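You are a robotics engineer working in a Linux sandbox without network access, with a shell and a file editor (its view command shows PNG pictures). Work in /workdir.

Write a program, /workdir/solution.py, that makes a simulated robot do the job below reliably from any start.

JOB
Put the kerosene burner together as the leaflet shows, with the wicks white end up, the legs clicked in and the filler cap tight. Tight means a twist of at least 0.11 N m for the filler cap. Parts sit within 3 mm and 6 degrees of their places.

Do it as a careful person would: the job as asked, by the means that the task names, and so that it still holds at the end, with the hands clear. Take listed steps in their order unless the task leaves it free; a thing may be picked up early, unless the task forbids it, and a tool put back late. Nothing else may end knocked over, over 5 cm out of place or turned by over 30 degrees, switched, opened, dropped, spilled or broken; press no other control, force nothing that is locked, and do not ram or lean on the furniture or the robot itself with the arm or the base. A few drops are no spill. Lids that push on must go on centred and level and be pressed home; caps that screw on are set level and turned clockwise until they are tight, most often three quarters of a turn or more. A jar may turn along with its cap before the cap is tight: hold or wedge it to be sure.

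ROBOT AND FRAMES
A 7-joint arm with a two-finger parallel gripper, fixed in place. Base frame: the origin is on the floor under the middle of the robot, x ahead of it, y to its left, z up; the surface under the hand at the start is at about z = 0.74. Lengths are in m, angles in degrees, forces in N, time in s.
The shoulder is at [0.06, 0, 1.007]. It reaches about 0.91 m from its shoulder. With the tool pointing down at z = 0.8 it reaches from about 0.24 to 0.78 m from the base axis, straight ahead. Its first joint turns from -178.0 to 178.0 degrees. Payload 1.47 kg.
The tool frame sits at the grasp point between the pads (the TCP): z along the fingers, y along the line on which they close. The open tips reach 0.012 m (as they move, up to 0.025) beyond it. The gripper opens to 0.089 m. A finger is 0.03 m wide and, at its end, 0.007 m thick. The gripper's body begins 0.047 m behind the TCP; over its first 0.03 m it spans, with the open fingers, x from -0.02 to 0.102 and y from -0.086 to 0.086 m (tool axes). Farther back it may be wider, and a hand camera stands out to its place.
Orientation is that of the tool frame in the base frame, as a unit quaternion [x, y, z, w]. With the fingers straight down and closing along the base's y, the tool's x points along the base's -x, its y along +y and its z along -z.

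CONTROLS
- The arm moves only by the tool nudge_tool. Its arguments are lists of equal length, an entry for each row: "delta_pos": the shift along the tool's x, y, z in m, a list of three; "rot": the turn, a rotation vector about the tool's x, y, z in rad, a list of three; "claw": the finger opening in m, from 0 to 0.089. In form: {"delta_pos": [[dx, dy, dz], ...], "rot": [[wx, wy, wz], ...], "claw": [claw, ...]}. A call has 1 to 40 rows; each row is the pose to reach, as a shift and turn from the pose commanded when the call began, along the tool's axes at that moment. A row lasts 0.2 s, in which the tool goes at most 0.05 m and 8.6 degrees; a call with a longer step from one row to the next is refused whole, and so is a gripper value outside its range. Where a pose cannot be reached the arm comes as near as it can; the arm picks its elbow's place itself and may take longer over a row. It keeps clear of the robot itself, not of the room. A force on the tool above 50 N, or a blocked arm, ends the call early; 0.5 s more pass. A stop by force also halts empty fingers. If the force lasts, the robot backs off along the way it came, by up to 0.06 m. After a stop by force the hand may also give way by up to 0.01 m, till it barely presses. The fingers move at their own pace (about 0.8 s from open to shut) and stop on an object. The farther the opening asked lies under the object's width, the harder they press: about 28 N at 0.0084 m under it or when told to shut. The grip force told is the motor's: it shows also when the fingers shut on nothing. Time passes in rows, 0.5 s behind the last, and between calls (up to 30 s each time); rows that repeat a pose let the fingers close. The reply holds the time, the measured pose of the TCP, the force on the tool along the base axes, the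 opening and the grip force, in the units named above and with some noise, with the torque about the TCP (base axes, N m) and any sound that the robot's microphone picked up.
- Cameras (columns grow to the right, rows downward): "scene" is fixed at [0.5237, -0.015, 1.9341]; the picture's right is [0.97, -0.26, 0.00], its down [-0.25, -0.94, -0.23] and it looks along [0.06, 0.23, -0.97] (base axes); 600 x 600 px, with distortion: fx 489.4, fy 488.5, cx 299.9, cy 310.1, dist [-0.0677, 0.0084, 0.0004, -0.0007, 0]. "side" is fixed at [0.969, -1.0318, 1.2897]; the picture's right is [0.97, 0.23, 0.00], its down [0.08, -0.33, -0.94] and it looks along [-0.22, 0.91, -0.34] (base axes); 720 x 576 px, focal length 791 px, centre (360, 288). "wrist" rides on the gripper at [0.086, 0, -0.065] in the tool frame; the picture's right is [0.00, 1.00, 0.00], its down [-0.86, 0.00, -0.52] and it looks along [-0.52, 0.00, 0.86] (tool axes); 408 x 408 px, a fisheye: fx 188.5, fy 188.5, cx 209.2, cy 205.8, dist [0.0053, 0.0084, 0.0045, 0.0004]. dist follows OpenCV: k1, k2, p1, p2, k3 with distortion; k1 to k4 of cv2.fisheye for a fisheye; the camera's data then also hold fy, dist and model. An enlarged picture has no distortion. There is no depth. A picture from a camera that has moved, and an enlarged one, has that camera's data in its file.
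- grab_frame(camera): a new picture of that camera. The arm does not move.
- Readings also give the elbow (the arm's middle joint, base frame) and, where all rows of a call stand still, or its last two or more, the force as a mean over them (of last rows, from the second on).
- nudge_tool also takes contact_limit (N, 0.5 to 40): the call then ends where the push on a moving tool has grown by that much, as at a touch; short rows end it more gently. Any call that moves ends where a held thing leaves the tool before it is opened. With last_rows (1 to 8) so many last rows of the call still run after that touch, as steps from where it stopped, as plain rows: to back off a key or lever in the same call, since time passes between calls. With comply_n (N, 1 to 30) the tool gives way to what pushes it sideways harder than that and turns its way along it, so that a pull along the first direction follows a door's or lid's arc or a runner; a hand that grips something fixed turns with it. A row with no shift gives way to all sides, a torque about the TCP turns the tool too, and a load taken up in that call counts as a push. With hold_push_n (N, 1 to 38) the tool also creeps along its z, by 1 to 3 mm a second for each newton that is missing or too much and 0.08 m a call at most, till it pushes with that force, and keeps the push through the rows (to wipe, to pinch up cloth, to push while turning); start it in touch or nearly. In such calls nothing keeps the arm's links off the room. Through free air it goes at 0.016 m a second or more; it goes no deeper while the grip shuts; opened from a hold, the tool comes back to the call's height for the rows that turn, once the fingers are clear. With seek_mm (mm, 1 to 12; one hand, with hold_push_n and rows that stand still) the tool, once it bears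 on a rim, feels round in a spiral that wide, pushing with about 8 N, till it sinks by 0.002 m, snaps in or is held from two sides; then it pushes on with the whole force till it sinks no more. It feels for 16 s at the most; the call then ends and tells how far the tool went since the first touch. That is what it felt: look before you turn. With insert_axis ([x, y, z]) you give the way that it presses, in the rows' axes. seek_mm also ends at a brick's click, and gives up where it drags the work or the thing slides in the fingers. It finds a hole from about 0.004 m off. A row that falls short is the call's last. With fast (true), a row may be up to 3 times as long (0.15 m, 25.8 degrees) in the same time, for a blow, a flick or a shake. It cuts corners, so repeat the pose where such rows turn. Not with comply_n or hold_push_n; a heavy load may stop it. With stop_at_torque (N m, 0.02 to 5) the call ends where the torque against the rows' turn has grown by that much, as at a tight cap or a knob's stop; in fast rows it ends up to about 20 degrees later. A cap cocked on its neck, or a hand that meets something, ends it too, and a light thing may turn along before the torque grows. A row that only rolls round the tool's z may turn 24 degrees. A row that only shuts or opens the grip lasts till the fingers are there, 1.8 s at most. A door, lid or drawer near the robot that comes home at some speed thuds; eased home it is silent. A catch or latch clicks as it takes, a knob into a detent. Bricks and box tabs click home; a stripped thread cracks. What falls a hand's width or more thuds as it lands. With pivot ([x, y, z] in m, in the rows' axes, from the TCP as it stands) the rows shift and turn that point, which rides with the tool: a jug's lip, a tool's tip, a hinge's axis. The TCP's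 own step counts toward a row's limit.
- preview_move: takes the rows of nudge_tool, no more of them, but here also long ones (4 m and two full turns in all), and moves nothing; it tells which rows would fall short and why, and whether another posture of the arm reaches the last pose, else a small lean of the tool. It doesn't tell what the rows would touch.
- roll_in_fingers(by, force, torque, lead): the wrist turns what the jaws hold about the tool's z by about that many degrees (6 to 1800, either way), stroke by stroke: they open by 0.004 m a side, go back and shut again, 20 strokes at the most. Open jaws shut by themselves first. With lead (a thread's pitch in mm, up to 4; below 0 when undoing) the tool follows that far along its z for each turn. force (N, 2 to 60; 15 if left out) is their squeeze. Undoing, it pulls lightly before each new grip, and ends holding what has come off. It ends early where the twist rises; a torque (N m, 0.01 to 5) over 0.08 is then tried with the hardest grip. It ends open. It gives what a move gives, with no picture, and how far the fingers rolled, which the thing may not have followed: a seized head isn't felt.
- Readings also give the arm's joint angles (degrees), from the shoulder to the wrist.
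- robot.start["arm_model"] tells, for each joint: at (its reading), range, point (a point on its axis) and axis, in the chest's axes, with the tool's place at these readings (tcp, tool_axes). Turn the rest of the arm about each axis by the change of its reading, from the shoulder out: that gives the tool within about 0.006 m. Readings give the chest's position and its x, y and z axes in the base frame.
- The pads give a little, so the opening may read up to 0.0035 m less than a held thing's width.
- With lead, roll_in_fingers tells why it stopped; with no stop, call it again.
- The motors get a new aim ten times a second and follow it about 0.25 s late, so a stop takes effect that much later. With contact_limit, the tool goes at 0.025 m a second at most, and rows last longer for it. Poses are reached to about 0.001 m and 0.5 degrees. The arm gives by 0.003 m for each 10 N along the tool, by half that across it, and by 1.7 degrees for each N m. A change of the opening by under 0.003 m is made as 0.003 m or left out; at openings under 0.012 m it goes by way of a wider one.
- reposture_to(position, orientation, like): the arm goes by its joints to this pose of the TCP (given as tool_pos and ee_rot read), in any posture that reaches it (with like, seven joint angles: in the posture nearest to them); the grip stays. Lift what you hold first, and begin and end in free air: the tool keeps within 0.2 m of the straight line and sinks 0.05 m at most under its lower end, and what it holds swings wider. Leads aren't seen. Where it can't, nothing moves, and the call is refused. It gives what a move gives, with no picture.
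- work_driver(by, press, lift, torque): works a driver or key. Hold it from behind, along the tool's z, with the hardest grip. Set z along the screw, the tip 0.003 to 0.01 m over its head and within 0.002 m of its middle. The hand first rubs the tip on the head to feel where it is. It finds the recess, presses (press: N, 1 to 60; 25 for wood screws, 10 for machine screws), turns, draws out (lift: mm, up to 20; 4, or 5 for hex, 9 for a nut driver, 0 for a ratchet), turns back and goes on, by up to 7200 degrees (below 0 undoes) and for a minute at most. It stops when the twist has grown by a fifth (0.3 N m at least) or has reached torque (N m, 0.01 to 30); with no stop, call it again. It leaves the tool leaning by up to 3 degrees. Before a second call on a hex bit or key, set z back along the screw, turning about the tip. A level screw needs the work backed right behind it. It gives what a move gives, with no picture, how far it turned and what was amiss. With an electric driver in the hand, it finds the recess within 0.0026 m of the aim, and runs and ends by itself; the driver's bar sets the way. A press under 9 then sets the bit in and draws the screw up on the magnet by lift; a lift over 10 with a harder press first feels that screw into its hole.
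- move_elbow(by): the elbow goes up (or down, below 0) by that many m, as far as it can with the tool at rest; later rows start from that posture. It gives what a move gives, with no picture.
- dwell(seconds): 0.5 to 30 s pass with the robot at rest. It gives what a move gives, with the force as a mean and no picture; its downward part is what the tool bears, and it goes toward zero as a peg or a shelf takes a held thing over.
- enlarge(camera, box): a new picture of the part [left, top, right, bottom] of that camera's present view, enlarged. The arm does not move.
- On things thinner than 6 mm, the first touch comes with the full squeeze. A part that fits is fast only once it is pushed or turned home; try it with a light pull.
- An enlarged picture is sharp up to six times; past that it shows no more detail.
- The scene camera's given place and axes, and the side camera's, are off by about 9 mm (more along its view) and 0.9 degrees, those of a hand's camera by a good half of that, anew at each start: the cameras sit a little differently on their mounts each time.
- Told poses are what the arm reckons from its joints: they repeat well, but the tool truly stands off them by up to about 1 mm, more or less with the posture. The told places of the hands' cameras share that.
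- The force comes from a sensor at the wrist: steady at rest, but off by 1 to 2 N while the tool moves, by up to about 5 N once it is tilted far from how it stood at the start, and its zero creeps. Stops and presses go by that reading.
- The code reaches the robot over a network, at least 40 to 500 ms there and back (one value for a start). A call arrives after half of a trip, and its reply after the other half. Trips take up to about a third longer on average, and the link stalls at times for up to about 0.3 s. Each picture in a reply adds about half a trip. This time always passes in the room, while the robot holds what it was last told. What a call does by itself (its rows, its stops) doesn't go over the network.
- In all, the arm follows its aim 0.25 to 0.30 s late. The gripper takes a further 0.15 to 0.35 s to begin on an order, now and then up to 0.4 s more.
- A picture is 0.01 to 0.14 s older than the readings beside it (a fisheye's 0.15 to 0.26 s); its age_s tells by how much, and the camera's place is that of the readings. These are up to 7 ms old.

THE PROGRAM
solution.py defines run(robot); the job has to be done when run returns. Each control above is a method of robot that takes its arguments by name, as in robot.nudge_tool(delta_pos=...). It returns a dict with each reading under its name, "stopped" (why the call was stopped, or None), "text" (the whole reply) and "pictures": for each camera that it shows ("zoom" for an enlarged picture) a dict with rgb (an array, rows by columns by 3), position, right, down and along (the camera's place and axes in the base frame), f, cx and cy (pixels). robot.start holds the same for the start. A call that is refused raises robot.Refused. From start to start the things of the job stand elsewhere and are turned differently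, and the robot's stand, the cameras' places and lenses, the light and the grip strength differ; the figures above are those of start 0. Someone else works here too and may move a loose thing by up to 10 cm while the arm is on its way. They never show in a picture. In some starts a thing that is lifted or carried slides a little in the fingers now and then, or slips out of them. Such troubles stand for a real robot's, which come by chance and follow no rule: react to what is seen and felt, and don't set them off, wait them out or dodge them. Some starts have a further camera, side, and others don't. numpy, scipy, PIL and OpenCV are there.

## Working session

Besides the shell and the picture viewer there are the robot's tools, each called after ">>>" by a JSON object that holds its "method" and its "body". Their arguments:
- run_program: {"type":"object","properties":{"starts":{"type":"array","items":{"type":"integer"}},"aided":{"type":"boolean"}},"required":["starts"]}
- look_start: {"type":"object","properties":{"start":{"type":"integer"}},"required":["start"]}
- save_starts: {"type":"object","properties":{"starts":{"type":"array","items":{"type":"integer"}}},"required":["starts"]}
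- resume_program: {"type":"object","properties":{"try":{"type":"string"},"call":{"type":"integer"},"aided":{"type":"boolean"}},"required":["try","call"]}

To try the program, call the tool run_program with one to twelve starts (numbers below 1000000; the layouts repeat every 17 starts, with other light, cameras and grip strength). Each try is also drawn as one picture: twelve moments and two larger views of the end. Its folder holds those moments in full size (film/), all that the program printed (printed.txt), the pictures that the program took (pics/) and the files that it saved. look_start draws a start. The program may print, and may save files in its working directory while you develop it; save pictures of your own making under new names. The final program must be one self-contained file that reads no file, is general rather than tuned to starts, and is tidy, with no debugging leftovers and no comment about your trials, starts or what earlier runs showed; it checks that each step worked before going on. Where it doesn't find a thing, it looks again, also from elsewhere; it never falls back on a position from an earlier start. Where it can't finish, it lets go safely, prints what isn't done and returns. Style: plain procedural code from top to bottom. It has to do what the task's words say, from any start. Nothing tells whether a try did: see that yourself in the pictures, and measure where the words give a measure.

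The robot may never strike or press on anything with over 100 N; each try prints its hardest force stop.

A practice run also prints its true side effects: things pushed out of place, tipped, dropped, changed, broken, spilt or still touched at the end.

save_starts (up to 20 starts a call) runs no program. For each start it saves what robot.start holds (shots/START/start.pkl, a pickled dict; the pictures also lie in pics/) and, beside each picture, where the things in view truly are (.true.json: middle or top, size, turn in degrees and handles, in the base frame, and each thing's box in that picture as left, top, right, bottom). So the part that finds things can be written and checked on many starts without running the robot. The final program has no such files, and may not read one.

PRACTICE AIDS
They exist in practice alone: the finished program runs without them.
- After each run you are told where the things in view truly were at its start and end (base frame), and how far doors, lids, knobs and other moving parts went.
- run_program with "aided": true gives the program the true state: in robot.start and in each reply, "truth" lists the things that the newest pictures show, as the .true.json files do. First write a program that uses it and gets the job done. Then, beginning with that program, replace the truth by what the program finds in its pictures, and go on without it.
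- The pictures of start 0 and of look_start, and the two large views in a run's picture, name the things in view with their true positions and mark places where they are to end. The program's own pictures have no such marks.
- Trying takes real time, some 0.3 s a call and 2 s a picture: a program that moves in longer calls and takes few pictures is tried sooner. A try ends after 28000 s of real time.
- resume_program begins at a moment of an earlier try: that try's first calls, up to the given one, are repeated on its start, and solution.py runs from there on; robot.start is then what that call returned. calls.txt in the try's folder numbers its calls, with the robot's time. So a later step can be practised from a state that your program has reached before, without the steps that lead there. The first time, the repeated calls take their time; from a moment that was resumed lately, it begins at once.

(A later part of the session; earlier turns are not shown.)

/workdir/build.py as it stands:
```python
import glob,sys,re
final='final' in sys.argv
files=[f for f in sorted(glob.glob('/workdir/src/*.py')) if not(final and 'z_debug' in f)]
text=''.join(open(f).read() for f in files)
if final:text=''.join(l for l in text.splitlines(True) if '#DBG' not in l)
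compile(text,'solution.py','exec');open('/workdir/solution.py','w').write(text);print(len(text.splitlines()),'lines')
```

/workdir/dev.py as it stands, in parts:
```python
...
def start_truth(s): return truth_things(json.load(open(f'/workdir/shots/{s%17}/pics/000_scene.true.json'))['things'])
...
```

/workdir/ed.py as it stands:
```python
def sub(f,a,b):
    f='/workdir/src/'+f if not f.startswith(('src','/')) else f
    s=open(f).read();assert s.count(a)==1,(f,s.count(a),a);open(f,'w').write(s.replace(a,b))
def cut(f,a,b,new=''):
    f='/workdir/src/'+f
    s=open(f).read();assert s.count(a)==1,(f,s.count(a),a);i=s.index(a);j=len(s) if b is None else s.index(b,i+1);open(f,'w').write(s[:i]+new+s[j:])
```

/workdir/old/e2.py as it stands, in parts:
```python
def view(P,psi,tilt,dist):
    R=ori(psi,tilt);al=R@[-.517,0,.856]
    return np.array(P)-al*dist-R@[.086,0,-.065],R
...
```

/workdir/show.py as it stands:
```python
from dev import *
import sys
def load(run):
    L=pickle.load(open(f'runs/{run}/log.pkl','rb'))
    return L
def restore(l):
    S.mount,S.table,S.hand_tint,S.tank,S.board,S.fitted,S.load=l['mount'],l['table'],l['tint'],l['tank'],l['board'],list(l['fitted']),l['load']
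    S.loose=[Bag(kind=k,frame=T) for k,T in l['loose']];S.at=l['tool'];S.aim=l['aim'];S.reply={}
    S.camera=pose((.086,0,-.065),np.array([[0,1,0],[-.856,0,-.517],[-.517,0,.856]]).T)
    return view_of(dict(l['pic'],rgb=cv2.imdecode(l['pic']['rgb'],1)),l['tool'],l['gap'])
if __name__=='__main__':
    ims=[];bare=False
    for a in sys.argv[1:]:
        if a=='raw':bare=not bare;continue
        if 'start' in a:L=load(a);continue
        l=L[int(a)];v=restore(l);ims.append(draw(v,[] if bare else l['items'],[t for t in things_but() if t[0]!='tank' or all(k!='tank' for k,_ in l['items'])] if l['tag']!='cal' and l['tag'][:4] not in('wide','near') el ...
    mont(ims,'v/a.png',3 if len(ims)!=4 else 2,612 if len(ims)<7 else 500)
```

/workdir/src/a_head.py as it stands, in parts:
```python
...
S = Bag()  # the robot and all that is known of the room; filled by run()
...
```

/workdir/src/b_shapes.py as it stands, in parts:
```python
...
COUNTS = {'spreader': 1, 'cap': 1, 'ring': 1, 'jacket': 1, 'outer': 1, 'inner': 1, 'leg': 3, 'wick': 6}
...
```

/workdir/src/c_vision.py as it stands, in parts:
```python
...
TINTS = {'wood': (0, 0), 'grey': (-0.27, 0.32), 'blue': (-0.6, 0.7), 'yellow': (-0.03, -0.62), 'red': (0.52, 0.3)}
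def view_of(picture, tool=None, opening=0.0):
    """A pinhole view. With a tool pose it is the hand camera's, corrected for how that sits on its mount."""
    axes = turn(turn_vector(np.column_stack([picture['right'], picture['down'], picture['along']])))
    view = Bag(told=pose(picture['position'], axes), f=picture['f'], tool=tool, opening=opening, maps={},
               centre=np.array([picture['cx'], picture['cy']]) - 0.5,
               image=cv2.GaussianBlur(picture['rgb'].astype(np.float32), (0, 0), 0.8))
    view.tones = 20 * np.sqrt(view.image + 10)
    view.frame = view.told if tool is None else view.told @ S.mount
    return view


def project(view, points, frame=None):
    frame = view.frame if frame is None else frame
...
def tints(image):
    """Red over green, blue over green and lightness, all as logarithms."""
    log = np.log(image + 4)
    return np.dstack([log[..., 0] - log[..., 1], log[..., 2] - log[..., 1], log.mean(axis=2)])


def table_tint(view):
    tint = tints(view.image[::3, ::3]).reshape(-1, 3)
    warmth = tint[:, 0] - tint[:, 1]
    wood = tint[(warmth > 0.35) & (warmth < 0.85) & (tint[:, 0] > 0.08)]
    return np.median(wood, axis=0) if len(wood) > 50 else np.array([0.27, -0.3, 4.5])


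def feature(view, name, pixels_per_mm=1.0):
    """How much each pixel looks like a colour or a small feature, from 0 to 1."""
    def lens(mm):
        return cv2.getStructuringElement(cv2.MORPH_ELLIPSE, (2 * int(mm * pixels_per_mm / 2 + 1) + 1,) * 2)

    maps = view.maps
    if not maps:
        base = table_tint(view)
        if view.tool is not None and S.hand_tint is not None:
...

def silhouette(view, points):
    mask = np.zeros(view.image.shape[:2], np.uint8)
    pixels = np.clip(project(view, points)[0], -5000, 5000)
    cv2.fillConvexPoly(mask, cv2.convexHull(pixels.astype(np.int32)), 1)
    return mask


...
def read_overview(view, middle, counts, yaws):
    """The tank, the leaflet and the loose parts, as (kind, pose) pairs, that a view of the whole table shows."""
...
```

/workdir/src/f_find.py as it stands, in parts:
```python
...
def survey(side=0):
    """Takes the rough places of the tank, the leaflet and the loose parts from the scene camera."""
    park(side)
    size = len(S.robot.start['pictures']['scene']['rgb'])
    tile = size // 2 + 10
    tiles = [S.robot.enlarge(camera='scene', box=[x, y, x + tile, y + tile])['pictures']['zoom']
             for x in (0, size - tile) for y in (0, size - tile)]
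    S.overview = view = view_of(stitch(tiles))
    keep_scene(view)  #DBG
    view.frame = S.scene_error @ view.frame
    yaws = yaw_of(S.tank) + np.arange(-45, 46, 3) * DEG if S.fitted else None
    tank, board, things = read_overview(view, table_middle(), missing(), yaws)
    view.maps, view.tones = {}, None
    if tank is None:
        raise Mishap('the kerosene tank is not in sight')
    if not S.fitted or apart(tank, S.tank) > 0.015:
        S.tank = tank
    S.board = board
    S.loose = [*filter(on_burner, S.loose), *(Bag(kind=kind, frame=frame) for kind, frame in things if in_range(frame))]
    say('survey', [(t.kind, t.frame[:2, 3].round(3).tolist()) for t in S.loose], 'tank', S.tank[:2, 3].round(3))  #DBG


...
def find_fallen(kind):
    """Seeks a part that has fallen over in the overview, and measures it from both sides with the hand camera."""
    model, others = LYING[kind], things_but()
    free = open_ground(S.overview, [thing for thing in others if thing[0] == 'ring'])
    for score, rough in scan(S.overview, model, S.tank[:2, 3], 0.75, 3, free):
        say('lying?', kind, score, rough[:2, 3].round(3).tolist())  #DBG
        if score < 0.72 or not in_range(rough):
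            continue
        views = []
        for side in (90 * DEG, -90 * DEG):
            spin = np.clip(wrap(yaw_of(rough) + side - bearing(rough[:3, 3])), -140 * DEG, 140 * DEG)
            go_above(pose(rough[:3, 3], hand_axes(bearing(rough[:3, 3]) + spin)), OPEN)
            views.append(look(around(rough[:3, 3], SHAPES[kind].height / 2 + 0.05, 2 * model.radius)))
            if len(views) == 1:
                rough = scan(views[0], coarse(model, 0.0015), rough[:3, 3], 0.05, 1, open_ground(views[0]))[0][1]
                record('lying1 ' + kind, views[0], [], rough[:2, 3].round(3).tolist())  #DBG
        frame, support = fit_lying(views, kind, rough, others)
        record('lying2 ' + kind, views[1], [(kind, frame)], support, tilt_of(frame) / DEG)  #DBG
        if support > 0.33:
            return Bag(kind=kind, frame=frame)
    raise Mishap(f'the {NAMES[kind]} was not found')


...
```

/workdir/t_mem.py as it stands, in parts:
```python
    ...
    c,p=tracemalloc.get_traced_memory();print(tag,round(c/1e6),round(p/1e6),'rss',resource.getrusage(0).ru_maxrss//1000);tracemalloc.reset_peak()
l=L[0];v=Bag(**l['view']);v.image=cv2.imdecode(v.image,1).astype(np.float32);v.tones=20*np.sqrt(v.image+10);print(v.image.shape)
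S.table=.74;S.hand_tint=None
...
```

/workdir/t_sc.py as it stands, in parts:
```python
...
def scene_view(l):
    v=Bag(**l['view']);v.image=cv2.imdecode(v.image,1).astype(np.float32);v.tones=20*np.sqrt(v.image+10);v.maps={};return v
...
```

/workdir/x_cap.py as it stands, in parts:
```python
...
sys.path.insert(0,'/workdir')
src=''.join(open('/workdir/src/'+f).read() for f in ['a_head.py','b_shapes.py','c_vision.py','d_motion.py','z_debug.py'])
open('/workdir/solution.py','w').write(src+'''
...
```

```bash
cd /workdir; python3 - <<'E'
from ed import *
cut('c_vision.py','def feature(','def silhouette(','''def colour_maps(view):
    """Each pixel's shares in the colours of TINTS, and its lightness and blueness against the table's."""
    base = table_tint(view)
    if view.tool is not None and S.hand_tint is not None:
        base[:2] = S.hand_tint
    red, blue, light = cv2.split(tints(view.image) - base.astype(np.float32))
    maps = {name: np.exp(-np.minimum(((red - a) ** 2 + (blue - b) ** 2) / 0.06, 80)) for name, (a, b) in TINTS.items()}
    total = sum(maps.values())
    for share in maps.values():
        share /= total
    return dict(maps, light=light, blueness=blue)


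def feature(view, name, pixels_per_mm=1.0):
    """How much each pixel looks like a colour or a small feature, from 0 to 1."""
    def lens(mm):
        return cv2.getStructuringElement(cv2.MORPH_ELLIPSE, (2 * int(mm * pixels_per_mm / 2 + 1) + 1,) * 2)

    def pits():
        return np.clip(cv2.morphologyEx(maps['light'], cv2.MORPH_BLACKHAT, lens(16)) / 0.5, 0, 1)

    maps = view.maps = view.maps or colour_maps(view)
    if name in maps:
        return maps[name]
    if name == 'print':
        return 2 * cv2.blur(pits() * (1 - maps['wood']), lens(30).shape)
    recipes = {
        'dark': lambda: np.minimum(-maps['light'] / 0.6, 1) * (1 - maps['blue']),
        'white': lambda: np.minimum(maps['light'] / 0.6 + 1, 1) * maps['grey'],
        'cool': lambda: maps['blueness'] / 0.5,
        'pale': lambda: maps['blueness'] / 0.2,
        'brass': lambda: -maps['blueness'] / 0.3,
        'fitting': lambda: maps['yellow'] + maps['red'] + 0.7 * maps['wood'],
        'ridge': lambda: cv2.morphologyEx(np.log(view.image[..., 2] + 10), cv2.MORPH_TOPHAT, lens(4)) / 0.2,
        'pit': pits,
    }
    return np.clip(recipes[name](), 0, 1)


''')
sub('f_find.py','''    view.maps, view.tones = {}, None
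''','''    view.maps = {}
''')
sub('c_vision.py','''    view.tones = 20 * np.sqrt(view.image + 10)
    view.frame = view.told if tool is None else view.told @ S.mount
    return view
''','''    view.frame = view.told
    if tool is not None:
        view.frame, view.tones = view.told @ S.mount, 20 * np.sqrt(view.image + 10)
    return view
''')
sub('f_find.py','if score < 0.72 or','if score < 0.62 or')
E
sed -i 's/;v.tones=20\*np.sqrt(v.image+10)//' t_mem.py
python3 t_mem.py 017_start54 | head -6; python3 t_bench.py 017_start54 017_start7{0,1} | tail -20; cat t_sc.py; cat t_sur.py | head -30
```

```text
rss 113.992
(1158, 1160, 3)
view 16 20 rss 135
overview 2.9 54 125 rss 251
cal (408, 408, 3) 1.4 9 54 rss 251
cal (408, 408, 3) 1.6 9 23 rss 251
017_start54 6 cal 0.56
017_start54 14 wide wick 5 6 [0.6 1.  0.9 1.4 1.4]
017_start70 14 wide wick 5 6 [1.6 1.2 1.7 1.9 1.7]
cal 21 sup [0.56 0.7  0.86] err [0. 0. 0.]
near cap 3 sup [0.78 0.78 0.78] err [1.5 1.8 1.9]
near inner 3 sup [0.64 0.67 0.8 ] err [0.7 0.7 0.7]
near jacket 3 sup [0.58 0.59 0.64] err [1.1 1.4 1.5]
near leg 9 sup [0.91 0.92 0.92] err [1.1 2.  2.3]
near outer 3 sup [0.83 0.83 0.84] err [1.3 1.4 1.4]
near ring 6 sup [0.81 0.82 0.85] err [1.3 1.5 1.6]
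near spreader 3 sup [0.82 0.83 0.84] err [1.6 1.8 1.8]
near wick 18 sup [0.69 0.74 0.84] err [1.2 1.7 1.9]
wide cap 3 sup [0. 0. 0.] err [1.4 1.6 1.6]
wide inner 3 sup [0. 0. 0.] err [1.  1.1 1.1]
wide jacket 3 sup [0. 0. 0.] err [1.8 1.8 1.8]
wide leg 18 sup [0. 0. 0.] err [1.1 2.3 2.5]
wide outer 3 sup [0. 0. 0.] err [1.2 1.3 1.3]
wide ring 6 sup [0. 0. 0.] err [1.2 1.5 1.6]
wide spreader 3 sup [0. 0. 0.] err [1.9 2.  2. ]
wide wick 61 sup [0. 0. 0.] err [1.3 1.7 2.4]
from show import *
def scene_view(l):
    v=Bag(**l['view']);v.image=cv2.imdecode(v.image,1).astype(np.float32);v.tones=20*np.sqrt(v.image+10);v.maps={};return v
if __name__=='__main__':
  ims=[]
  for run in sys.argv[1:]:
    l=[l for l in load(run) if l['tag']=='scene'][-1];v=scene_view(l);c=project(v,l['tank'][None,:3,3])[0][0].astype(int)
    im=np.pad(v.image,((500,500),(500,500),(0,0)))[c[1]+500-300:c[1]+500+260,c[0]+500-400:c[0]+500+400];ims.append(im[...,::-1].astype(np.uint8))
  cv2.imwrite('v/a.png',np.vstack([np.hstack(ims[:2]),np.hstack(ims[2:])]))
from dev import *
import sys
def test(name,pic,s):
    reset();v=view_of(pic);t0=time.time();mid=v.frame[:3,3]+v.frame[:3,2]*(.74-v.frame[2,3])/v.frame[2,2]
    (sc,tank),(bs,board),th=read_overview(v,mid,COUNTS);tr=start_truth(s);tt=dict(tr)['tank'];off=(tank-tt)[:2,3]
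    o=f'{name} tank {sc:.2f} {np.linalg.norm(off)*1e3:.0f} y{wrap(yaw_of(tank)-yaw_of(tt))/DEG:.0f} bd {bs:.2f} {carry_points(inverse(board),tank[:3,3])[:2].round(2)}'
    for k,f in th:
        n=COUNTS[k];e=[min([np.linalg.norm((T-U)[:2,3]-off) for kk,U in tr if kk==k] or [0])*1e3 for _,T in f[:n]]
        o+=f' | {k[:3]} {f[n-1][0]:.2f}/{f[n][0]:.2f} {max(e):.0f}'+('!!' if max(e)>20 else '')
    print(o,f'{time.time()-t0:.1f}s')
    im=cv2.cvtColor(pic['rgb'],cv2.COLOR_RGB2BGR)
    for P in [board_points(board)]+[hull_points(k,T) for k,f in th for _,T in f[:-1]]:cv2.polylines(im,[cv2.convexHull(project(v,P)[0].astype(np.int32))],True,(0,255,0),1+len(im)//1000)
    return im
if __name__=='__main__':
  ims=[]
  if sys.argv[1]=='t':
    for s in (0,2,3,4,5):
        L=pickle.load(open(f'runs/007_start{s}/log.pkl','rb'));ims.append(test(s,stitch([l['pic'] for l in L[1:5]]),s))
    mont(ims,'v/a.png',3,660)
  else:
    for s in map(int,sys.argv[1:]):
        c=dict(pickle.load(open(f'shots/{s}/start.pkl','rb'))['pictures']['scene']);K=np.array([[c['f'],0,c['cx']-.5],[0,c['fy'],c['cy']-.5],[0,0,1]]);K2=np.array([[2*c['f'],0,2*c['cx']-.5],[0,2*c['f'],2*c['cy']-.5],[0,0,1]])
        c.update(rgb=cv2.remap(c['rgb'],*cv2.initUndistortRectifyMap(K,c['dist'],None,K2,(1200,1200),cv2.CV_32FC1),cv2.INTER_CUBIC),f=2*c['f'],cx=2*c['cx'],cy=2*c['cy'])
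        ims.append(test(s,c,s))
    mont(ims,'v/a.png',4,500)
```

```bash
cd /workdir; cat > t_ov.py <<'E'
from t_sc import *
for run in sys.argv[1:]:
    L=load(run);v=scene_view(L[0]);S.table=.74;S.hand_tint=None
    cam=v.frame;mid=cam[:3,3]+cam[:3,2]*(.74-cam[2,3])/cam[2,2]
    tank,board,th=read_overview(v,mid,COUNTS,None);tr=start_truth(int(run.split('start')[1]));off=(tank-dict(tr)['tank'])[:2,3]
    e=[min(np.linalg.norm((T-U)[:2,3]-off) for kk,U in tr if kk==k)*1e3 for k,T in th]
    print(run,len(th),np.round(e).astype(int))
E
python3 t_ov.py 017_start7{0,1,2,3,4,5,8,9}; python3 build.py
```

```text
017_start70 15 [8 5 6 5 5 4 6 6 5 4 4 4 3 3 4]
017_start71 15 [1 3 3 6 5 7 1 1 1 2 2 3 2 3 1]
017_start72 15 [3 4 2 4 3 5 3 3 3 6 6 5 5 4 6]
017_start73 15 [7 4 4 5 3 3 3 3 4 5 6 3 1 1 3]
017_start74 15 [12 10  9 11  4 13  5  6  5 12 13 13 13 11 12]
017_start75 15 [3 5 1 7 6 6 1 5 7 3 4 4 5 5 4]
017_start78 15 [ 5  3  5 11  4 11  4  2  2  5  6  5  5  5  5]
017_start79 15 [1 2 0 5 5 5 5 3 2 3 1 3 3 3 4]
1813 lines
```

>>> {"method": "run_program", "body": {"starts": [76,77,81,82,83,84,85,86,87,88,89,90], "aided": true}}

```text
start 76: the program ran to its end; ended at 851 s after 402 calls; force stops 0; side effects: none; picture: runs/018_start76/film.png
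truly, at the start (base frame, m): kerosene tank middle [0.526, 0.18, 0.788], turned -43.0 degrees; wick tube middle [0.302, 0.317, 0.771], turned -36.0 degrees; wick tube middle [0.336, 0.292, 0.771], turned -36.0 degrees; wick tube middle [0.37, 0.267, 0.771], turned -36.0 degrees; wick tube middle [0.327, 0.351, 0.771], turned -36.0 degrees; wick tube middle [0.361, 0.326, 0.771], turned -36.0 degrees; wick tube middle [0.395, 0.301, 0.771], turned -36.0 degrees; inner flame tube middle [0.266, 0.442, 0.775], turned -28.0 degrees; outer flame tube middle [0.587, 0.45, 0.778], turned 128.0 degrees; burner jacket middle [0.35, 0.616, 0.788], turned -164.0 degrees; flame spreader middle [0.782, -0.19, 0.752], turned 11.0 degrees; pot ring middle [0.832, 0.044, 0.756], turned 64.0 degrees; burner leg middle [0.574, -0.062, 0.813], turned -26.0 degrees; burner leg middle [0.619, -0.084, 0.813], turned -26.0 degrees; burner leg middle [0.664, -0.106, 0.813], turned -26.0 degrees; filler cap middle [0.429, 0.042, 0.748], turned -81.0 degrees
truly, at the end (base frame, m): kerosene tank middle [0.526, 0.18, 0.788], turned -43.0 degrees; wick tube middle [0.554, 0.16, 0.833], turned -132.0 degrees; wick tube middle [0.562, 0.193, 0.833], turned -27.0 degrees; wick tube middle [0.537, 0.217, 0.833], turned -103.0 degrees; wick tube middle [0.504, 0.207, 0.833], turned -65.0 degrees; wick tube middle [0.496, 0.173, 0.833], turned -27.0 degrees; wick tube middle [0.521, 0.15, 0.833], turned -94.0 degrees; inner flame tube middle [0.529, 0.184, 0.865], turned -73.0 degrees; outer flame tube middle [0.529, 0.183, 0.862], turned 134.0 degrees; burner jacket middle [0.528, 0.183, 0.866], turned 152.0 degrees; flame spreader middle [0.529, 0.183, 0.905], turned 50.0 degrees; pot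 ring middle [0.529, 0.183, 0.941], turned 76.0 degrees; burner leg middle [0.596, 0.253, 0.869], turned 7.0 degrees; burner leg middle [0.556, 0.09, 0.869], turned 1.0 degrees; burner leg middle [0.434, 0.206, 0.869], turned 15.0 degrees; filler cap middle [0.486, 0.098, 0.814], turned -48.0 degrees
The burner is put together.
fitted 15 time 850.5

start 77: the program ran to its end; ended at 816 s after 393 calls; force stops 0; side effects: none; picture: runs/018_start77/film.png
truly, at the start (base frame, m): kerosene tank middle [0.611, 0.111, 0.788], turned -39.0 degrees; wick tube middle [0.279, 0.243, 0.771], turned -60.0 degrees; wick tube middle [0.3, 0.207, 0.771], turned -60.0 degrees; wick tube middle [0.321, 0.17, 0.771], turned -60.0 degrees; wick tube middle [0.316, 0.264, 0.771], turned -60.0 degrees; wick tube middle [0.336, 0.228, 0.771], turned -60.0 degrees; wick tube middle [0.357, 0.191, 0.771], turned -60.0 degrees; inner flame tube middle [0.36, 0.514, 0.775], turned -58.0 degrees; outer flame tube middle [0.441, 0.289, 0.778], turned 122.0 degrees; burner jacket middle [0.523, 0.439, 0.788], turned 38.0 degrees; flame spreader middle [0.848, -0.274, 0.752], turned 68.0 degrees; pot ring middle [0.845, -0.025, 0.756], turned -46.0 degrees; burner leg middle [0.63, -0.132, 0.813], turned -31.0 degrees; burner leg middle [0.673, -0.157, 0.813], turned -31.0 degrees; burner leg middle [0.716, -0.182, 0.813], turned -31.0 degrees; filler cap middle [0.574, -0.091, 0.748], turned 62.0 degrees
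truly, at the end (base frame, m): kerosene tank middle [0.612, 0.11, 0.788], turned -39.0 degrees; wick tube middle [0.62, 0.147, 0.833], turned -130.0 degrees; wick tube middle [0.647, 0.125, 0.833], turned -63.0 degrees; wick tube middle [0.641, 0.091, 0.833], turned -130.0 degrees; wick tube middle [0.608, 0.079, 0.833], turned -115.0 degrees; wick tube middle [0.582, 0.1, 0.833], turned -25.0 degrees; wick tube middle [0.588, 0.135, 0.833], turned -77.0 degrees; inner flame tube middle [0.615, 0.112, 0.865], turned -109.0 degrees; outer flame tube middle [0.614, 0.112, 0.862], turned 89.0 degrees; burner jacket middle [0.615, 0.112, 0.866], turned 10.0 degrees; flame spreader middle [0.615, 0.113, 0.905], turned 75.0 degrees; pot ring middle [0.614, 0.113, 0.941], turned -39.0 degrees; burner leg middle [0.676, 0.188, 0.869], turned 5.0 degrees; burner leg middle [0.649, 0.022, 0.869], turned -3.0 degrees; burner leg middle [0.519, 0.129, 0.869], turned 6.0 degrees; filler cap middle [0.578, 0.025, 0.814], turned 112.0 degrees
The burner is put together.
fitted 15 time 816.3

start 81: the program ran to its end; ended at 903 s after 439 calls; force stops 0; side effects: none; picture: runs/018_start81/film.png
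truly, at the start (base frame, m): kerosene tank middle [0.629, 0.262, 0.788], turned -60.0 degrees; wick tube middle [0.32, 0.351, 0.771], turned -44.0 degrees; wick tube middle [0.35, 0.322, 0.771], turned -44.0 degrees; wick tube middle [0.38, 0.292, 0.771], turned -44.0 degrees; wick tube middle [0.349, 0.381, 0.771], turned -44.0 degrees; wick tube middle [0.379, 0.352, 0.771], turned -44.0 degrees; wick tube middle [0.409, 0.323, 0.771], turned -44.0 degrees; inner flame tube middle [0.347, 0.547, 0.775], turned 100.0 degrees; outer flame tube middle [0.479, 0.461, 0.778], turned -130.0 degrees; burner jacket middle [0.433, 0.676, 0.788], turned -1.0 degrees; flame spreader middle [0.849, -0.192, 0.752], turned 8.0 degrees; pot ring middle [0.894, 0.048, 0.756], turned -147.0 degrees; burner leg middle [0.66, 0.015, 0.813], turned -40.0 degrees; burner leg middle [0.698, -0.017, 0.813], turned -40.0 degrees; burner leg middle [0.736, -0.049, 0.813], turned -40.0 degrees; filler cap middle [0.472, 0.143, 0.748], turned 103.0 degrees
truly, at the end (base frame, m): kerosene tank middle [0.629, 0.261, 0.788], turned -60.0 degrees; wick tube middle [0.649, 0.293, 0.833], turned -143.0 degrees; wick tube middle [0.65, 0.233, 0.833], turned -104.0 degrees; wick tube middle [0.667, 0.263, 0.833], turned -44.0 degrees; wick tube middle [0.615, 0.233, 0.833], turned -127.0 degrees; wick tube middle [0.615, 0.292, 0.833], turned -124.0 degrees; wick tube middle [0.597, 0.264, 0.833], turned -44.0 degrees; inner flame tube middle [0.632, 0.263, 0.865], turned 64.0 degrees; outer flame tube middle [0.632, 0.263, 0.862], turned -155.0 degrees; burner jacket middle [0.632, 0.263, 0.866], turned -71.0 degrees; flame spreader middle [0.633, 0.263, 0.905], turned 44.0 degrees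; pot ring middle [0.632, 0.263, 0.941], turned -180.0 degrees; burner leg middle [0.716, 0.312, 0.869], turned -20.0 degrees; burner leg middle [0.633, 0.166, 0.869], turned -37.0 degrees; burner leg middle [0.548, 0.312, 0.869], turned -14.0 degrees; filler cap middle [0.568, 0.194, 0.814], turned 134.0 degrees
Mishap: the burner jacket slipped out of the fingers.
Mishap: the burner jacket slipped out of the fingers.
The burner is put together.
fitted 15 time 902.8

start 82: the program ran to its end; ended at 844 s after 414 calls; force stops 0; side effects: none; picture: runs/018_start82/film.png
truly, at the start (base frame, m): kerosene tank middle [0.667, 0.152, 0.788], turned -42.0 degrees; wick tube middle [0.354, 0.298, 0.771], turned -43.0 degrees; wick tube middle [0.385, 0.269, 0.771], turned -43.0 degrees; wick tube middle [0.415, 0.24, 0.771], turned -43.0 degrees; wick tube middle [0.383, 0.328, 0.771], turned -43.0 degrees; wick tube middle [0.414, 0.299, 0.771], turned -43.0 degrees; wick tube middle [0.444, 0.27, 0.771], turned -43.0 degrees; inner flame tube middle [0.24, 0.337, 0.775], turned 74.0 degrees; outer flame tube middle [0.722, 0.4, 0.778], turned 178.0 degrees; burner jacket middle [0.494, 0.556, 0.788], turned -6.0 degrees; flame spreader middle [0.875, -0.263, 0.752], turned -98.0 degrees; pot ring middle [0.926, -0.028, 0.756], turned -40.0 degrees; burner leg middle [0.692, -0.092, 0.813], turned -37.0 degrees; burner leg middle [0.732, -0.122, 0.813], turned -37.0 degrees; burner leg middle [0.772, -0.152, 0.813], turned -37.0 degrees; filler cap middle [0.529, 0.026, 0.748], turned -140.0 degrees
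truly, at the end (base frame, m): kerosene tank middle [0.667, 0.152, 0.788], turned -42.0 degrees; wick tube middle [0.696, 0.133, 0.833], turned -130.0 degrees; wick tube middle [0.703, 0.166, 0.833], turned -25.0 degrees; wick tube middle [0.677, 0.19, 0.833], turned -107.0 degrees; wick tube middle [0.644, 0.179, 0.833], turned -70.0 degrees; wick tube middle [0.637, 0.145, 0.833], turned 19.0 degrees; wick tube middle [0.662, 0.122, 0.833], turned -92.0 degrees; inner flame tube middle [0.67, 0.155, 0.865], turned 28.0 degrees; outer flame tube middle [0.669, 0.156, 0.862], turned -179.0 degrees; burner jacket middle [0.67, 0.155, 0.866], turned -68.0 degrees; flame spreader middle [0.67, 0.155, 0.905], turned -96.0 degrees; pot ring middle [0.67, 0.155, 0.941], turned -42.0 degrees; burner leg middle [0.735, 0.227, 0.869], turned -12.0 degrees; burner leg middle [0.7, 0.063, 0.869], turned -9.0 degrees; burner leg middle [0.575, 0.176, 0.869], turned -7.0 degrees; filler cap middle [0.629, 0.069, 0.814], turned -81.0 degrees
The burner is put together.
fitted 15 time 843.5

start 83: the program ran to its end; ended at 901 s after 406 calls; force stops 0; side effects: none; picture: runs/018_start83/film.png
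truly, at the start (base frame, m): kerosene tank middle [0.667, 0.144, 0.788], turned 132.0 degrees; wick tube middle [0.291, 0.21, 0.771], turned -39.0 degrees; wick tube middle [0.323, 0.183, 0.771], turned -39.0 degrees; wick tube middle [0.356, 0.157, 0.771], turned -39.0 degrees; wick tube middle [0.317, 0.242, 0.771], turned -39.0 degrees; wick tube middle [0.35, 0.216, 0.771], turned -39.0 degrees; wick tube middle [0.382, 0.19, 0.771], turned -39.0 degrees; inner flame tube middle [0.389, 0.377, 0.775], turned -156.0 degrees; outer flame tube middle [0.459, 0.263, 0.778], turned -79.0 degrees; burner jacket middle [0.577, 0.489, 0.788], turned 0.0 degrees; flame spreader middle [0.821, -0.322, 0.752], turned -118.0 degrees; pot ring middle [0.872, -0.052, 0.756], turned -34.0 degrees; burner leg middle [0.643, -0.12, 0.813], turned -49.0 degrees; burner leg middle [0.676, -0.157, 0.813], turned -49.0 degrees; burner leg middle [0.709, -0.195, 0.813], turned -49.0 degrees; filler cap middle [0.508, 0.066, 0.748], turned -177.0 degrees
truly, at the end (base frame, m): kerosene tank middle [0.669, 0.145, 0.788], turned 132.0 degrees; wick tube middle [0.643, 0.169, 0.833], turned -101.0 degrees; wick tube middle [0.633, 0.135, 0.833], turned 4.0 degrees; wick tube middle [0.655, 0.11, 0.833], turned -103.0 degrees; wick tube middle [0.688, 0.117, 0.833], turned -80.0 degrees; wick tube middle [0.7, 0.15, 0.833], turned 17.0 degrees; wick tube middle [0.676, 0.176, 0.833], turned -88.0 degrees; inner flame tube middle [0.666, 0.142, 0.865], turned 172.0 degrees; outer flame tube middle [0.666, 0.142, 0.862], turned -96.0 degrees; burner jacket middle [0.666, 0.142, 0.866], turned -53.0 degrees; flame spreader middle [0.667, 0.142, 0.905], turned -88.0 degrees; pot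 ring middle [0.666, 0.142, 0.941], turned -108.0 degrees; burner leg middle [0.758, 0.112, 0.869], turned -28.0 degrees; burner leg middle [0.646, 0.237, 0.869], turned -24.0 degrees; burner leg middle [0.593, 0.078, 0.869], turned -14.0 degrees; filler cap middle [0.715, 0.224, 0.814], turned -143.0 degrees
The burner is put together.
fitted 15 time 901.2

start 84: the program ran to its end; ended at 835 s after 406 calls; force stops 0; side effects: none; picture: runs/018_start84/film.png
truly, at the start (base frame, m): kerosene tank middle [0.622, 0.096, 0.788], turned -46.0 degrees; wick tube middle [0.352, 0.221, 0.771], turned -54.0 degrees; wick tube middle [0.377, 0.187, 0.771], turned -54.0 degrees; wick tube middle [0.402, 0.153, 0.771], turned -54.0 degrees; wick tube middle [0.386, 0.246, 0.771], turned -54.0 degrees; wick tube middle [0.411, 0.212, 0.771], turned -54.0 degrees; wick tube middle [0.436, 0.178, 0.771], turned -54.0 degrees; inner flame tube middle [0.223, 0.332, 0.775], turned 144.0 degrees; outer flame tube middle [0.468, 0.317, 0.778], turned -113.0 degrees; burner jacket middle [0.515, 0.553, 0.788], turned 65.0 degrees; flame spreader middle [0.856, -0.268, 0.752], turned 64.0 degrees; pot ring middle [0.907, -0.062, 0.756], turned 44.0 degrees; burner leg middle [0.649, -0.125, 0.813], turned -39.0 degrees; burner leg middle [0.688, -0.157, 0.813], turned -39.0 degrees; burner leg middle [0.726, -0.189, 0.813], turned -39.0 degrees; filler cap middle [0.558, -0.101, 0.748], turned 153.0 degrees
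truly, at the end (base frame, m): kerosene tank middle [0.622, 0.095, 0.788], turned -46.0 degrees; wick tube middle [0.649, 0.072, 0.833], turned -139.0 degrees; wick tube middle [0.659, 0.105, 0.833], turned 5.0 degrees; wick tube middle [0.635, 0.13, 0.833], turned -107.0 degrees; wick tube middle [0.602, 0.122, 0.833], turned -78.0 degrees; wick tube middle [0.592, 0.089, 0.833], turned -33.0 degrees; wick tube middle [0.615, 0.064, 0.833], turned -97.0 degrees; inner flame tube middle [0.625, 0.097, 0.865], turned 89.0 degrees; outer flame tube middle [0.626, 0.097, 0.862], turned -142.0 degrees; burner jacket middle [0.625, 0.097, 0.866], turned -5.0 degrees; flame spreader middle [0.626, 0.097, 0.905], turned 94.0 degrees; pot ring middle [0.626, 0.097, 0.941], turned 74.0 degrees; burner leg middle [0.695, 0.164, 0.869], turned -10.0 degrees; burner leg middle [0.648, 0.003, 0.869], turned -13.0 degrees; burner leg middle [0.532, 0.125, 0.869], turned -6.0 degrees; filler cap middle [0.578, 0.015, 0.814], turned -67.0 degrees
The burner is put together.
fitted 15 time 835.4

start 85: the program ran to its end; ended at 789 s after 393 calls; force stops 0; side effects: none; picture: runs/018_start85/film.png
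truly, at the start (base frame, m): kerosene tank middle [0.631, 0.272, 0.788], turned -36.0 degrees; wick tube middle [0.396, 0.474, 0.771], turned -69.0 degrees; wick tube middle [0.412, 0.435, 0.771], turned -69.0 degrees; wick tube middle [0.427, 0.396, 0.771], turned -69.0 degrees; wick tube middle [0.435, 0.49, 0.771], turned -69.0 degrees; wick tube middle [0.451, 0.45, 0.771], turned -69.0 degrees; wick tube middle [0.466, 0.411, 0.771], turned -69.0 degrees; inner flame tube middle [0.266, 0.532, 0.775], turned -16.0 degrees; outer flame tube middle [0.57, 0.527, 0.778], turned -126.0 degrees; burner jacket middle [0.337, 0.655, 0.788], turned 169.0 degrees; flame spreader middle [0.848, -0.158, 0.752], turned 173.0 degrees; pot ring middle [0.884, 0.083, 0.756], turned -57.0 degrees; burner leg middle [0.666, 0.018, 0.813], turned -39.0 degrees; burner leg middle [0.705, -0.014, 0.813], turned -39.0 degrees; burner leg middle [0.744, -0.045, 0.813], turned -39.0 degrees; filler cap middle [0.555, 0.091, 0.748], turned -95.0 degrees
truly, at the end (base frame, m): kerosene tank middle [0.632, 0.271, 0.788], turned -36.0 degrees; wick tube middle [0.606, 0.294, 0.833], turned -98.0 degrees; wick tube middle [0.666, 0.288, 0.833], turned -60.0 degrees; wick tube middle [0.662, 0.254, 0.833], turned -166.0 degrees; wick tube middle [0.631, 0.239, 0.833], turned -127.0 degrees; wick tube middle [0.603, 0.26, 0.833], turned -67.0 degrees; wick tube middle [0.637, 0.308, 0.833], turned -157.0 degrees; inner flame tube middle [0.634, 0.274, 0.865], turned -58.0 degrees; outer flame tube middle [0.635, 0.274, 0.862], turned -78.0 degrees; burner jacket middle [0.634, 0.274, 0.866], turned 145.0 degrees; flame spreader middle [0.635, 0.274, 0.905], turned -153.0 degrees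; pot ring middle [0.635, 0.274, 0.941], turned -36.0 degrees; burner leg middle [0.691, 0.353, 0.869], turned -3.0 degrees; burner leg middle [0.674, 0.186, 0.869], turned -20.0 degrees; burner leg middle [0.537, 0.284, 0.869], turned 1.0 degrees; filler cap middle [0.604, 0.184, 0.814], turned -52.0 degrees
The burner is put together.
fitted 15 time 788.7

start 86: the program ran to its end; ended at 798 s after 396 calls; force stops 0; side effects: none; picture: runs/018_start86/film.png
truly, at the start (base frame, m): kerosene tank middle [0.465, 0.328, 0.788], turned 38.0 degrees; wick tube middle [0.162, 0.48, 0.771], turned -67.0 degrees; wick tube middle [0.179, 0.441, 0.771], turned -67.0 degrees; wick tube middle [0.195, 0.403, 0.771], turned -67.0 degrees; wick tube middle [0.2, 0.496, 0.771], turned -67.0 degrees; wick tube middle [0.217, 0.458, 0.771], turned -67.0 degrees; wick tube middle [0.234, 0.419, 0.771], turned -67.0 degrees; inner flame tube middle [0.263, 0.562, 0.775], turned 141.0 degrees; outer flame tube middle [0.386, 0.574, 0.778], turned -41.0 degrees; burner jacket middle [0.19, 0.71, 0.788], turned 0.0 degrees; flame spreader middle [0.707, -0.104, 0.752], turned -19.0 degrees; pot ring middle [0.781, 0.107, 0.756], turned -132.0 degrees; burner leg middle [0.548, 0.071, 0.813], turned -40.0 degrees; burner leg middle [0.587, 0.039, 0.813], turned -40.0 degrees; burner leg middle [0.625, 0.007, 0.813], turned -40.0 degrees; filler cap middle [0.719, 0.311, 0.748], turned 80.0 degrees
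truly, at the end (base frame, m): kerosene tank middle [0.465, 0.328, 0.788], turned 38.0 degrees; wick tube middle [0.467, 0.296, 0.833], turned -142.0 degrees; wick tube middle [0.431, 0.344, 0.833], turned -90.0 degrees; wick tube middle [0.49, 0.352, 0.833], turned -97.0 degrees; wick tube middle [0.495, 0.318, 0.833], turned -73.0 degrees; wick tube middle [0.435, 0.31, 0.833], turned -61.0 degrees; wick tube middle [0.458, 0.364, 0.833], turned -148.0 degrees; inner flame tube middle [0.463, 0.33, 0.865], turned 108.0 degrees; outer flame tube middle [0.463, 0.331, 0.862], turned -60.0 degrees; burner jacket middle [0.462, 0.33, 0.866], turned -78.0 degrees; flame spreader middle [0.463, 0.331, 0.905], turned 31.0 degrees; pot ring middle [0.463, 0.331, 0.941], turned -82.0 degrees; burner leg middle [0.559, 0.344, 0.869], turned -10.0 degrees; burner leg middle [0.403, 0.408, 0.869], turned -6.0 degrees; burner leg middle [0.426, 0.241, 0.869], turned -15.0 degrees; filler cap middle [0.54, 0.276, 0.814], turned 51.0 degrees
The burner is put together.
fitted 15 time 798.4

start 87: the program ran to its end; ended at 938 s after 419 calls; force stops 0; side effects: none; picture: runs/018_start87/film.png
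truly, at the start (base frame, m): kerosene tank middle [0.66, 0.146, 0.788], turned -133.0 degrees; wick tube middle [0.298, 0.213, 0.771], turned -56.0 degrees; wick tube middle [0.321, 0.178, 0.771], turned -56.0 degrees; wick tube middle [0.345, 0.143, 0.771], turned -56.0 degrees; wick tube middle [0.333, 0.236, 0.771], turned -56.0 degrees; wick tube middle [0.356, 0.202, 0.771], turned -56.0 degrees; wick tube middle [0.379, 0.167, 0.771], turned -56.0 degrees; inner flame tube middle [0.428, 0.251, 0.775], turned 30.0 degrees; outer flame tube middle [0.574, 0.389, 0.778], turned 119.0 degrees; burner jacket middle [0.305, 0.45, 0.788], turned -179.0 degrees; flame spreader middle [0.824, -0.287, 0.752], turned -83.0 degrees; pot ring middle [0.876, -0.085, 0.756], turned -42.0 degrees; burner leg middle [0.633, -0.084, 0.813], turned -49.0 degrees; burner leg middle [0.665, -0.122, 0.813], turned -49.0 degrees; burner leg middle [0.698, -0.16, 0.813], turned -49.0 degrees; filler cap middle [0.535, 0.002, 0.748], turned 165.0 degrees
truly, at the end (base frame, m): kerosene tank middle [0.66, 0.146, 0.788], turned -132.0 degrees; wick tube middle [0.696, 0.136, 0.833], turned -69.0 degrees; wick tube middle [0.639, 0.118, 0.833], turned 4.0 degrees; wick tube middle [0.672, 0.111, 0.833], turned -59.0 degrees; wick tube middle [0.628, 0.151, 0.833], turned -20.0 degrees; wick tube middle [0.686, 0.169, 0.833], turned -113.0 degrees; wick tube middle [0.652, 0.176, 0.833], turned -83.0 degrees; inner flame tube middle [0.663, 0.143, 0.865], turned 15.0 degrees; outer flame tube middle [0.663, 0.143, 0.862], turned 93.0 degrees; burner jacket middle [0.662, 0.143, 0.866], turned 137.0 degrees; flame spreader middle [0.663, 0.144, 0.905], turned -54.0 degrees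; pot ring middle [0.662, 0.144, 0.941], turned -133.0 degrees; burner leg middle [0.734, 0.078, 0.869], turned -34.0 degrees; burner leg middle [0.684, 0.238, 0.869], turned -20.0 degrees; burner leg middle [0.57, 0.114, 0.869], turned -46.0 degrees; filler cap middle [0.577, 0.184, 0.814], turned 133.0 degrees
The burner is put together.
fitted 15 time 938.1

start 88: the program ran to its end; ended at 858 s after 435 calls; force stops 0; side effects: none; picture: runs/018_start88/film.png
truly, at the start (base frame, m): kerosene tank middle [0.625, 0.26, 0.788], turned -53.0 degrees; wick tube middle [0.324, 0.35, 0.771], turned -40.0 degrees; wick tube middle [0.356, 0.323, 0.771], turned -40.0 degrees; wick tube middle [0.388, 0.296, 0.771], turned -40.0 degrees; wick tube middle [0.35, 0.382, 0.771], turned -40.0 degrees; wick tube middle [0.383, 0.355, 0.771], turned -40.0 degrees; wick tube middle [0.415, 0.328, 0.771], turned -40.0 degrees; inner flame tube middle [0.323, 0.549, 0.775], turned -19.0 degrees; outer flame tube middle [0.469, 0.436, 0.778], turned 52.0 degrees; burner jacket middle [0.512, 0.602, 0.788], turned 134.0 degrees; flame spreader middle [0.865, -0.17, 0.752], turned -33.0 degrees; pot ring middle [0.877, 0.088, 0.756], turned -40.0 degrees; burner leg middle [0.659, 0.023, 0.813], turned -33.0 degrees; burner leg middle [0.701, -0.004, 0.813], turned -33.0 degrees; burner leg middle [0.743, -0.031, 0.813], turned -33.0 degrees; filler cap middle [0.489, 0.124, 0.748], turned 172.0 degrees
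truly, at the end (base frame, m): kerosene tank middle [0.625, 0.26, 0.788], turned -53.0 degrees; wick tube middle [0.649, 0.234, 0.833], turned -146.0 degrees; wick tube middle [0.663, 0.265, 0.833], turned -40.0 degrees; wick tube middle [0.642, 0.293, 0.833], turned -121.0 degrees; wick tube middle [0.608, 0.29, 0.833], turned -71.0 degrees; wick tube middle [0.593, 0.258, 0.833], turned -2.0 degrees; wick tube middle [0.615, 0.23, 0.833], turned -108.0 degrees; inner flame tube middle [0.629, 0.262, 0.865], turned -62.0 degrees; outer flame tube middle [0.628, 0.261, 0.862], turned 33.0 degrees; burner jacket middle [0.629, 0.261, 0.866], turned 66.0 degrees; flame spreader middle [0.629, 0.262, 0.905], turned -2.0 degrees; pot ring middle [0.629, 0.262, 0.941], turned -53.0 degrees; burner leg middle [0.706, 0.32, 0.869], turned -3.0 degrees; burner leg middle [0.64, 0.166, 0.869], turned -21.0 degrees; burner leg middle [0.539, 0.301, 0.869], turned -1.0 degrees; filler cap middle [0.572, 0.186, 0.814], turned -161.0 degrees
Mishap: the burner jacket slipped out of the fingers.
The burner is put together.
fitted 15 time 857.7

start 89: the program ran to its end; ended at 782 s after 396 calls; force stops 0; side effects: none; picture: runs/018_start89/film.png
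truly, at the start (base frame, m): kerosene tank middle [0.387, 0.375, 0.788], turned -37.0 degrees; wick tube middle [0.112, 0.513, 0.771], turned -38.0 degrees; wick tube middle [0.145, 0.487, 0.771], turned -38.0 degrees; wick tube middle [0.177, 0.461, 0.771], turned -38.0 degrees; wick tube middle [0.138, 0.546, 0.771], turned -38.0 degrees; wick tube middle [0.171, 0.52, 0.771], turned -38.0 degrees; wick tube middle [0.204, 0.494, 0.771], turned -38.0 degrees; inner flame tube middle [0.017, 0.59, 0.775], turned -151.0 degrees; outer flame tube middle [0.426, 0.683, 0.778], turned 93.0 degrees; burner jacket middle [0.131, 0.687, 0.788], turned -133.0 degrees; flame spreader middle [0.556, 0.023, 0.752], turned 145.0 degrees; pot ring middle [0.661, 0.204, 0.756], turned -45.0 degrees; burner leg middle [0.419, 0.144, 0.813], turned -38.0 degrees; burner leg middle [0.458, 0.114, 0.813], turned -38.0 degrees; burner leg middle [0.498, 0.083, 0.813], turned -38.0 degrees; filler cap middle [0.743, 0.062, 0.748], turned 85.0 degrees
truly, at the end (base frame, m): kerosene tank middle [0.445, 0.455, 0.788], turned -38.0 degrees; wick tube middle [0.421, 0.479, 0.833], turned -83.0 degrees; wick tube middle [0.48, 0.472, 0.833], turned -62.0 degrees; wick tube middle [0.475, 0.437, 0.833], turned -84.0 degrees; wick tube middle [0.443, 0.424, 0.833], turned -131.0 degrees; wick tube middle [0.415, 0.445, 0.833], turned -69.0 degrees; wick tube middle [0.452, 0.492, 0.833], turned -158.0 degrees; inner flame tube middle [0.447, 0.459, 0.865], turned 165.0 degrees; outer flame tube middle [0.448, 0.457, 0.862], turned 106.0 degrees; burner jacket middle [0.447, 0.458, 0.866], turned -179.0 degrees; flame spreader middle [0.448, 0.459, 0.905], turned -166.0 degrees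; pot ring middle [0.448, 0.458, 0.941], turned -37.0 degrees; burner leg middle [0.507, 0.535, 0.869], turned 30.0 degrees; burner leg middle [0.484, 0.369, 0.869], turned -22.0 degrees; burner leg middle [0.352, 0.471, 0.869], turned 0.0 degrees; filler cap middle [0.414, 0.37, 0.814], turned 139.0 degrees
The burner is put together.
fitted 15 time 781.5

start 90: the program ran to its end; ended at 798 s after 394 calls; force stops 0; side effects: none; picture: runs/018_start90/film.png
truly, at the start (base frame, m): kerosene tank middle [0.578, 0.25, 0.788], turned -48.0 degrees; wick tube middle [0.261, 0.317, 0.771], turned -40.0 degrees; wick tube middle [0.293, 0.29, 0.771], turned -40.0 degrees; wick tube middle [0.326, 0.263, 0.771], turned -40.0 degrees; wick tube middle [0.288, 0.349, 0.771], turned -40.0 degrees; wick tube middle [0.32, 0.322, 0.771], turned -40.0 degrees; wick tube middle [0.352, 0.295, 0.771], turned -40.0 degrees; inner flame tube middle [0.286, 0.457, 0.775], turned 137.0 degrees; outer flame tube middle [0.521, 0.49, 0.778], turned -112.0 degrees; burner jacket middle [0.422, 0.657, 0.788], turned -38.0 degrees; flame spreader middle [0.772, -0.171, 0.752], turned -89.0 degrees; pot ring middle [0.824, 0.102, 0.756], turned -48.0 degrees; burner leg middle [0.604, 0.029, 0.813], turned -42.0 degrees; burner leg middle [0.641, -0.004, 0.813], turned -42.0 degrees; burner leg middle [0.678, -0.038, 0.813], turned -42.0 degrees; filler cap middle [0.725, -0.083, 0.748], turned 76.0 degrees
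truly, at the end (base frame, m): kerosene tank middle [0.578, 0.249, 0.788], turned -48.0 degrees; wick tube middle [0.591, 0.284, 0.833], turned -133.0 degrees; wick tube middle [0.603, 0.225, 0.833], turned -98.0 degrees; wick tube middle [0.614, 0.259, 0.833], turned -27.0 degrees; wick tube middle [0.57, 0.218, 0.833], turned -121.0 degrees; wick tube middle [0.557, 0.277, 0.833], turned -110.0 degrees; wick tube middle [0.547, 0.245, 0.833], turned -27.0 degrees; inner flame tube middle [0.58, 0.252, 0.865], turned 101.0 degrees; outer flame tube middle [0.58, 0.251, 0.862], turned -137.0 degrees; burner jacket middle [0.581, 0.252, 0.866], turned -7.0 degrees; flame spreader middle [0.581, 0.252, 0.905], turned -46.0 degrees; pot ring middle [0.58, 0.251, 0.941], turned -48.0 degrees; burner leg middle [0.653, 0.316, 0.869], turned -18.0 degrees; burner leg middle [0.6, 0.157, 0.869], turned -28.0 degrees; burner leg middle [0.488, 0.282, 0.869], turned -3.0 degrees; filler cap middle [0.531, 0.17, 0.814], turned 156.0 degrees
The burner is put together.
fitted 15 time 797.9
```

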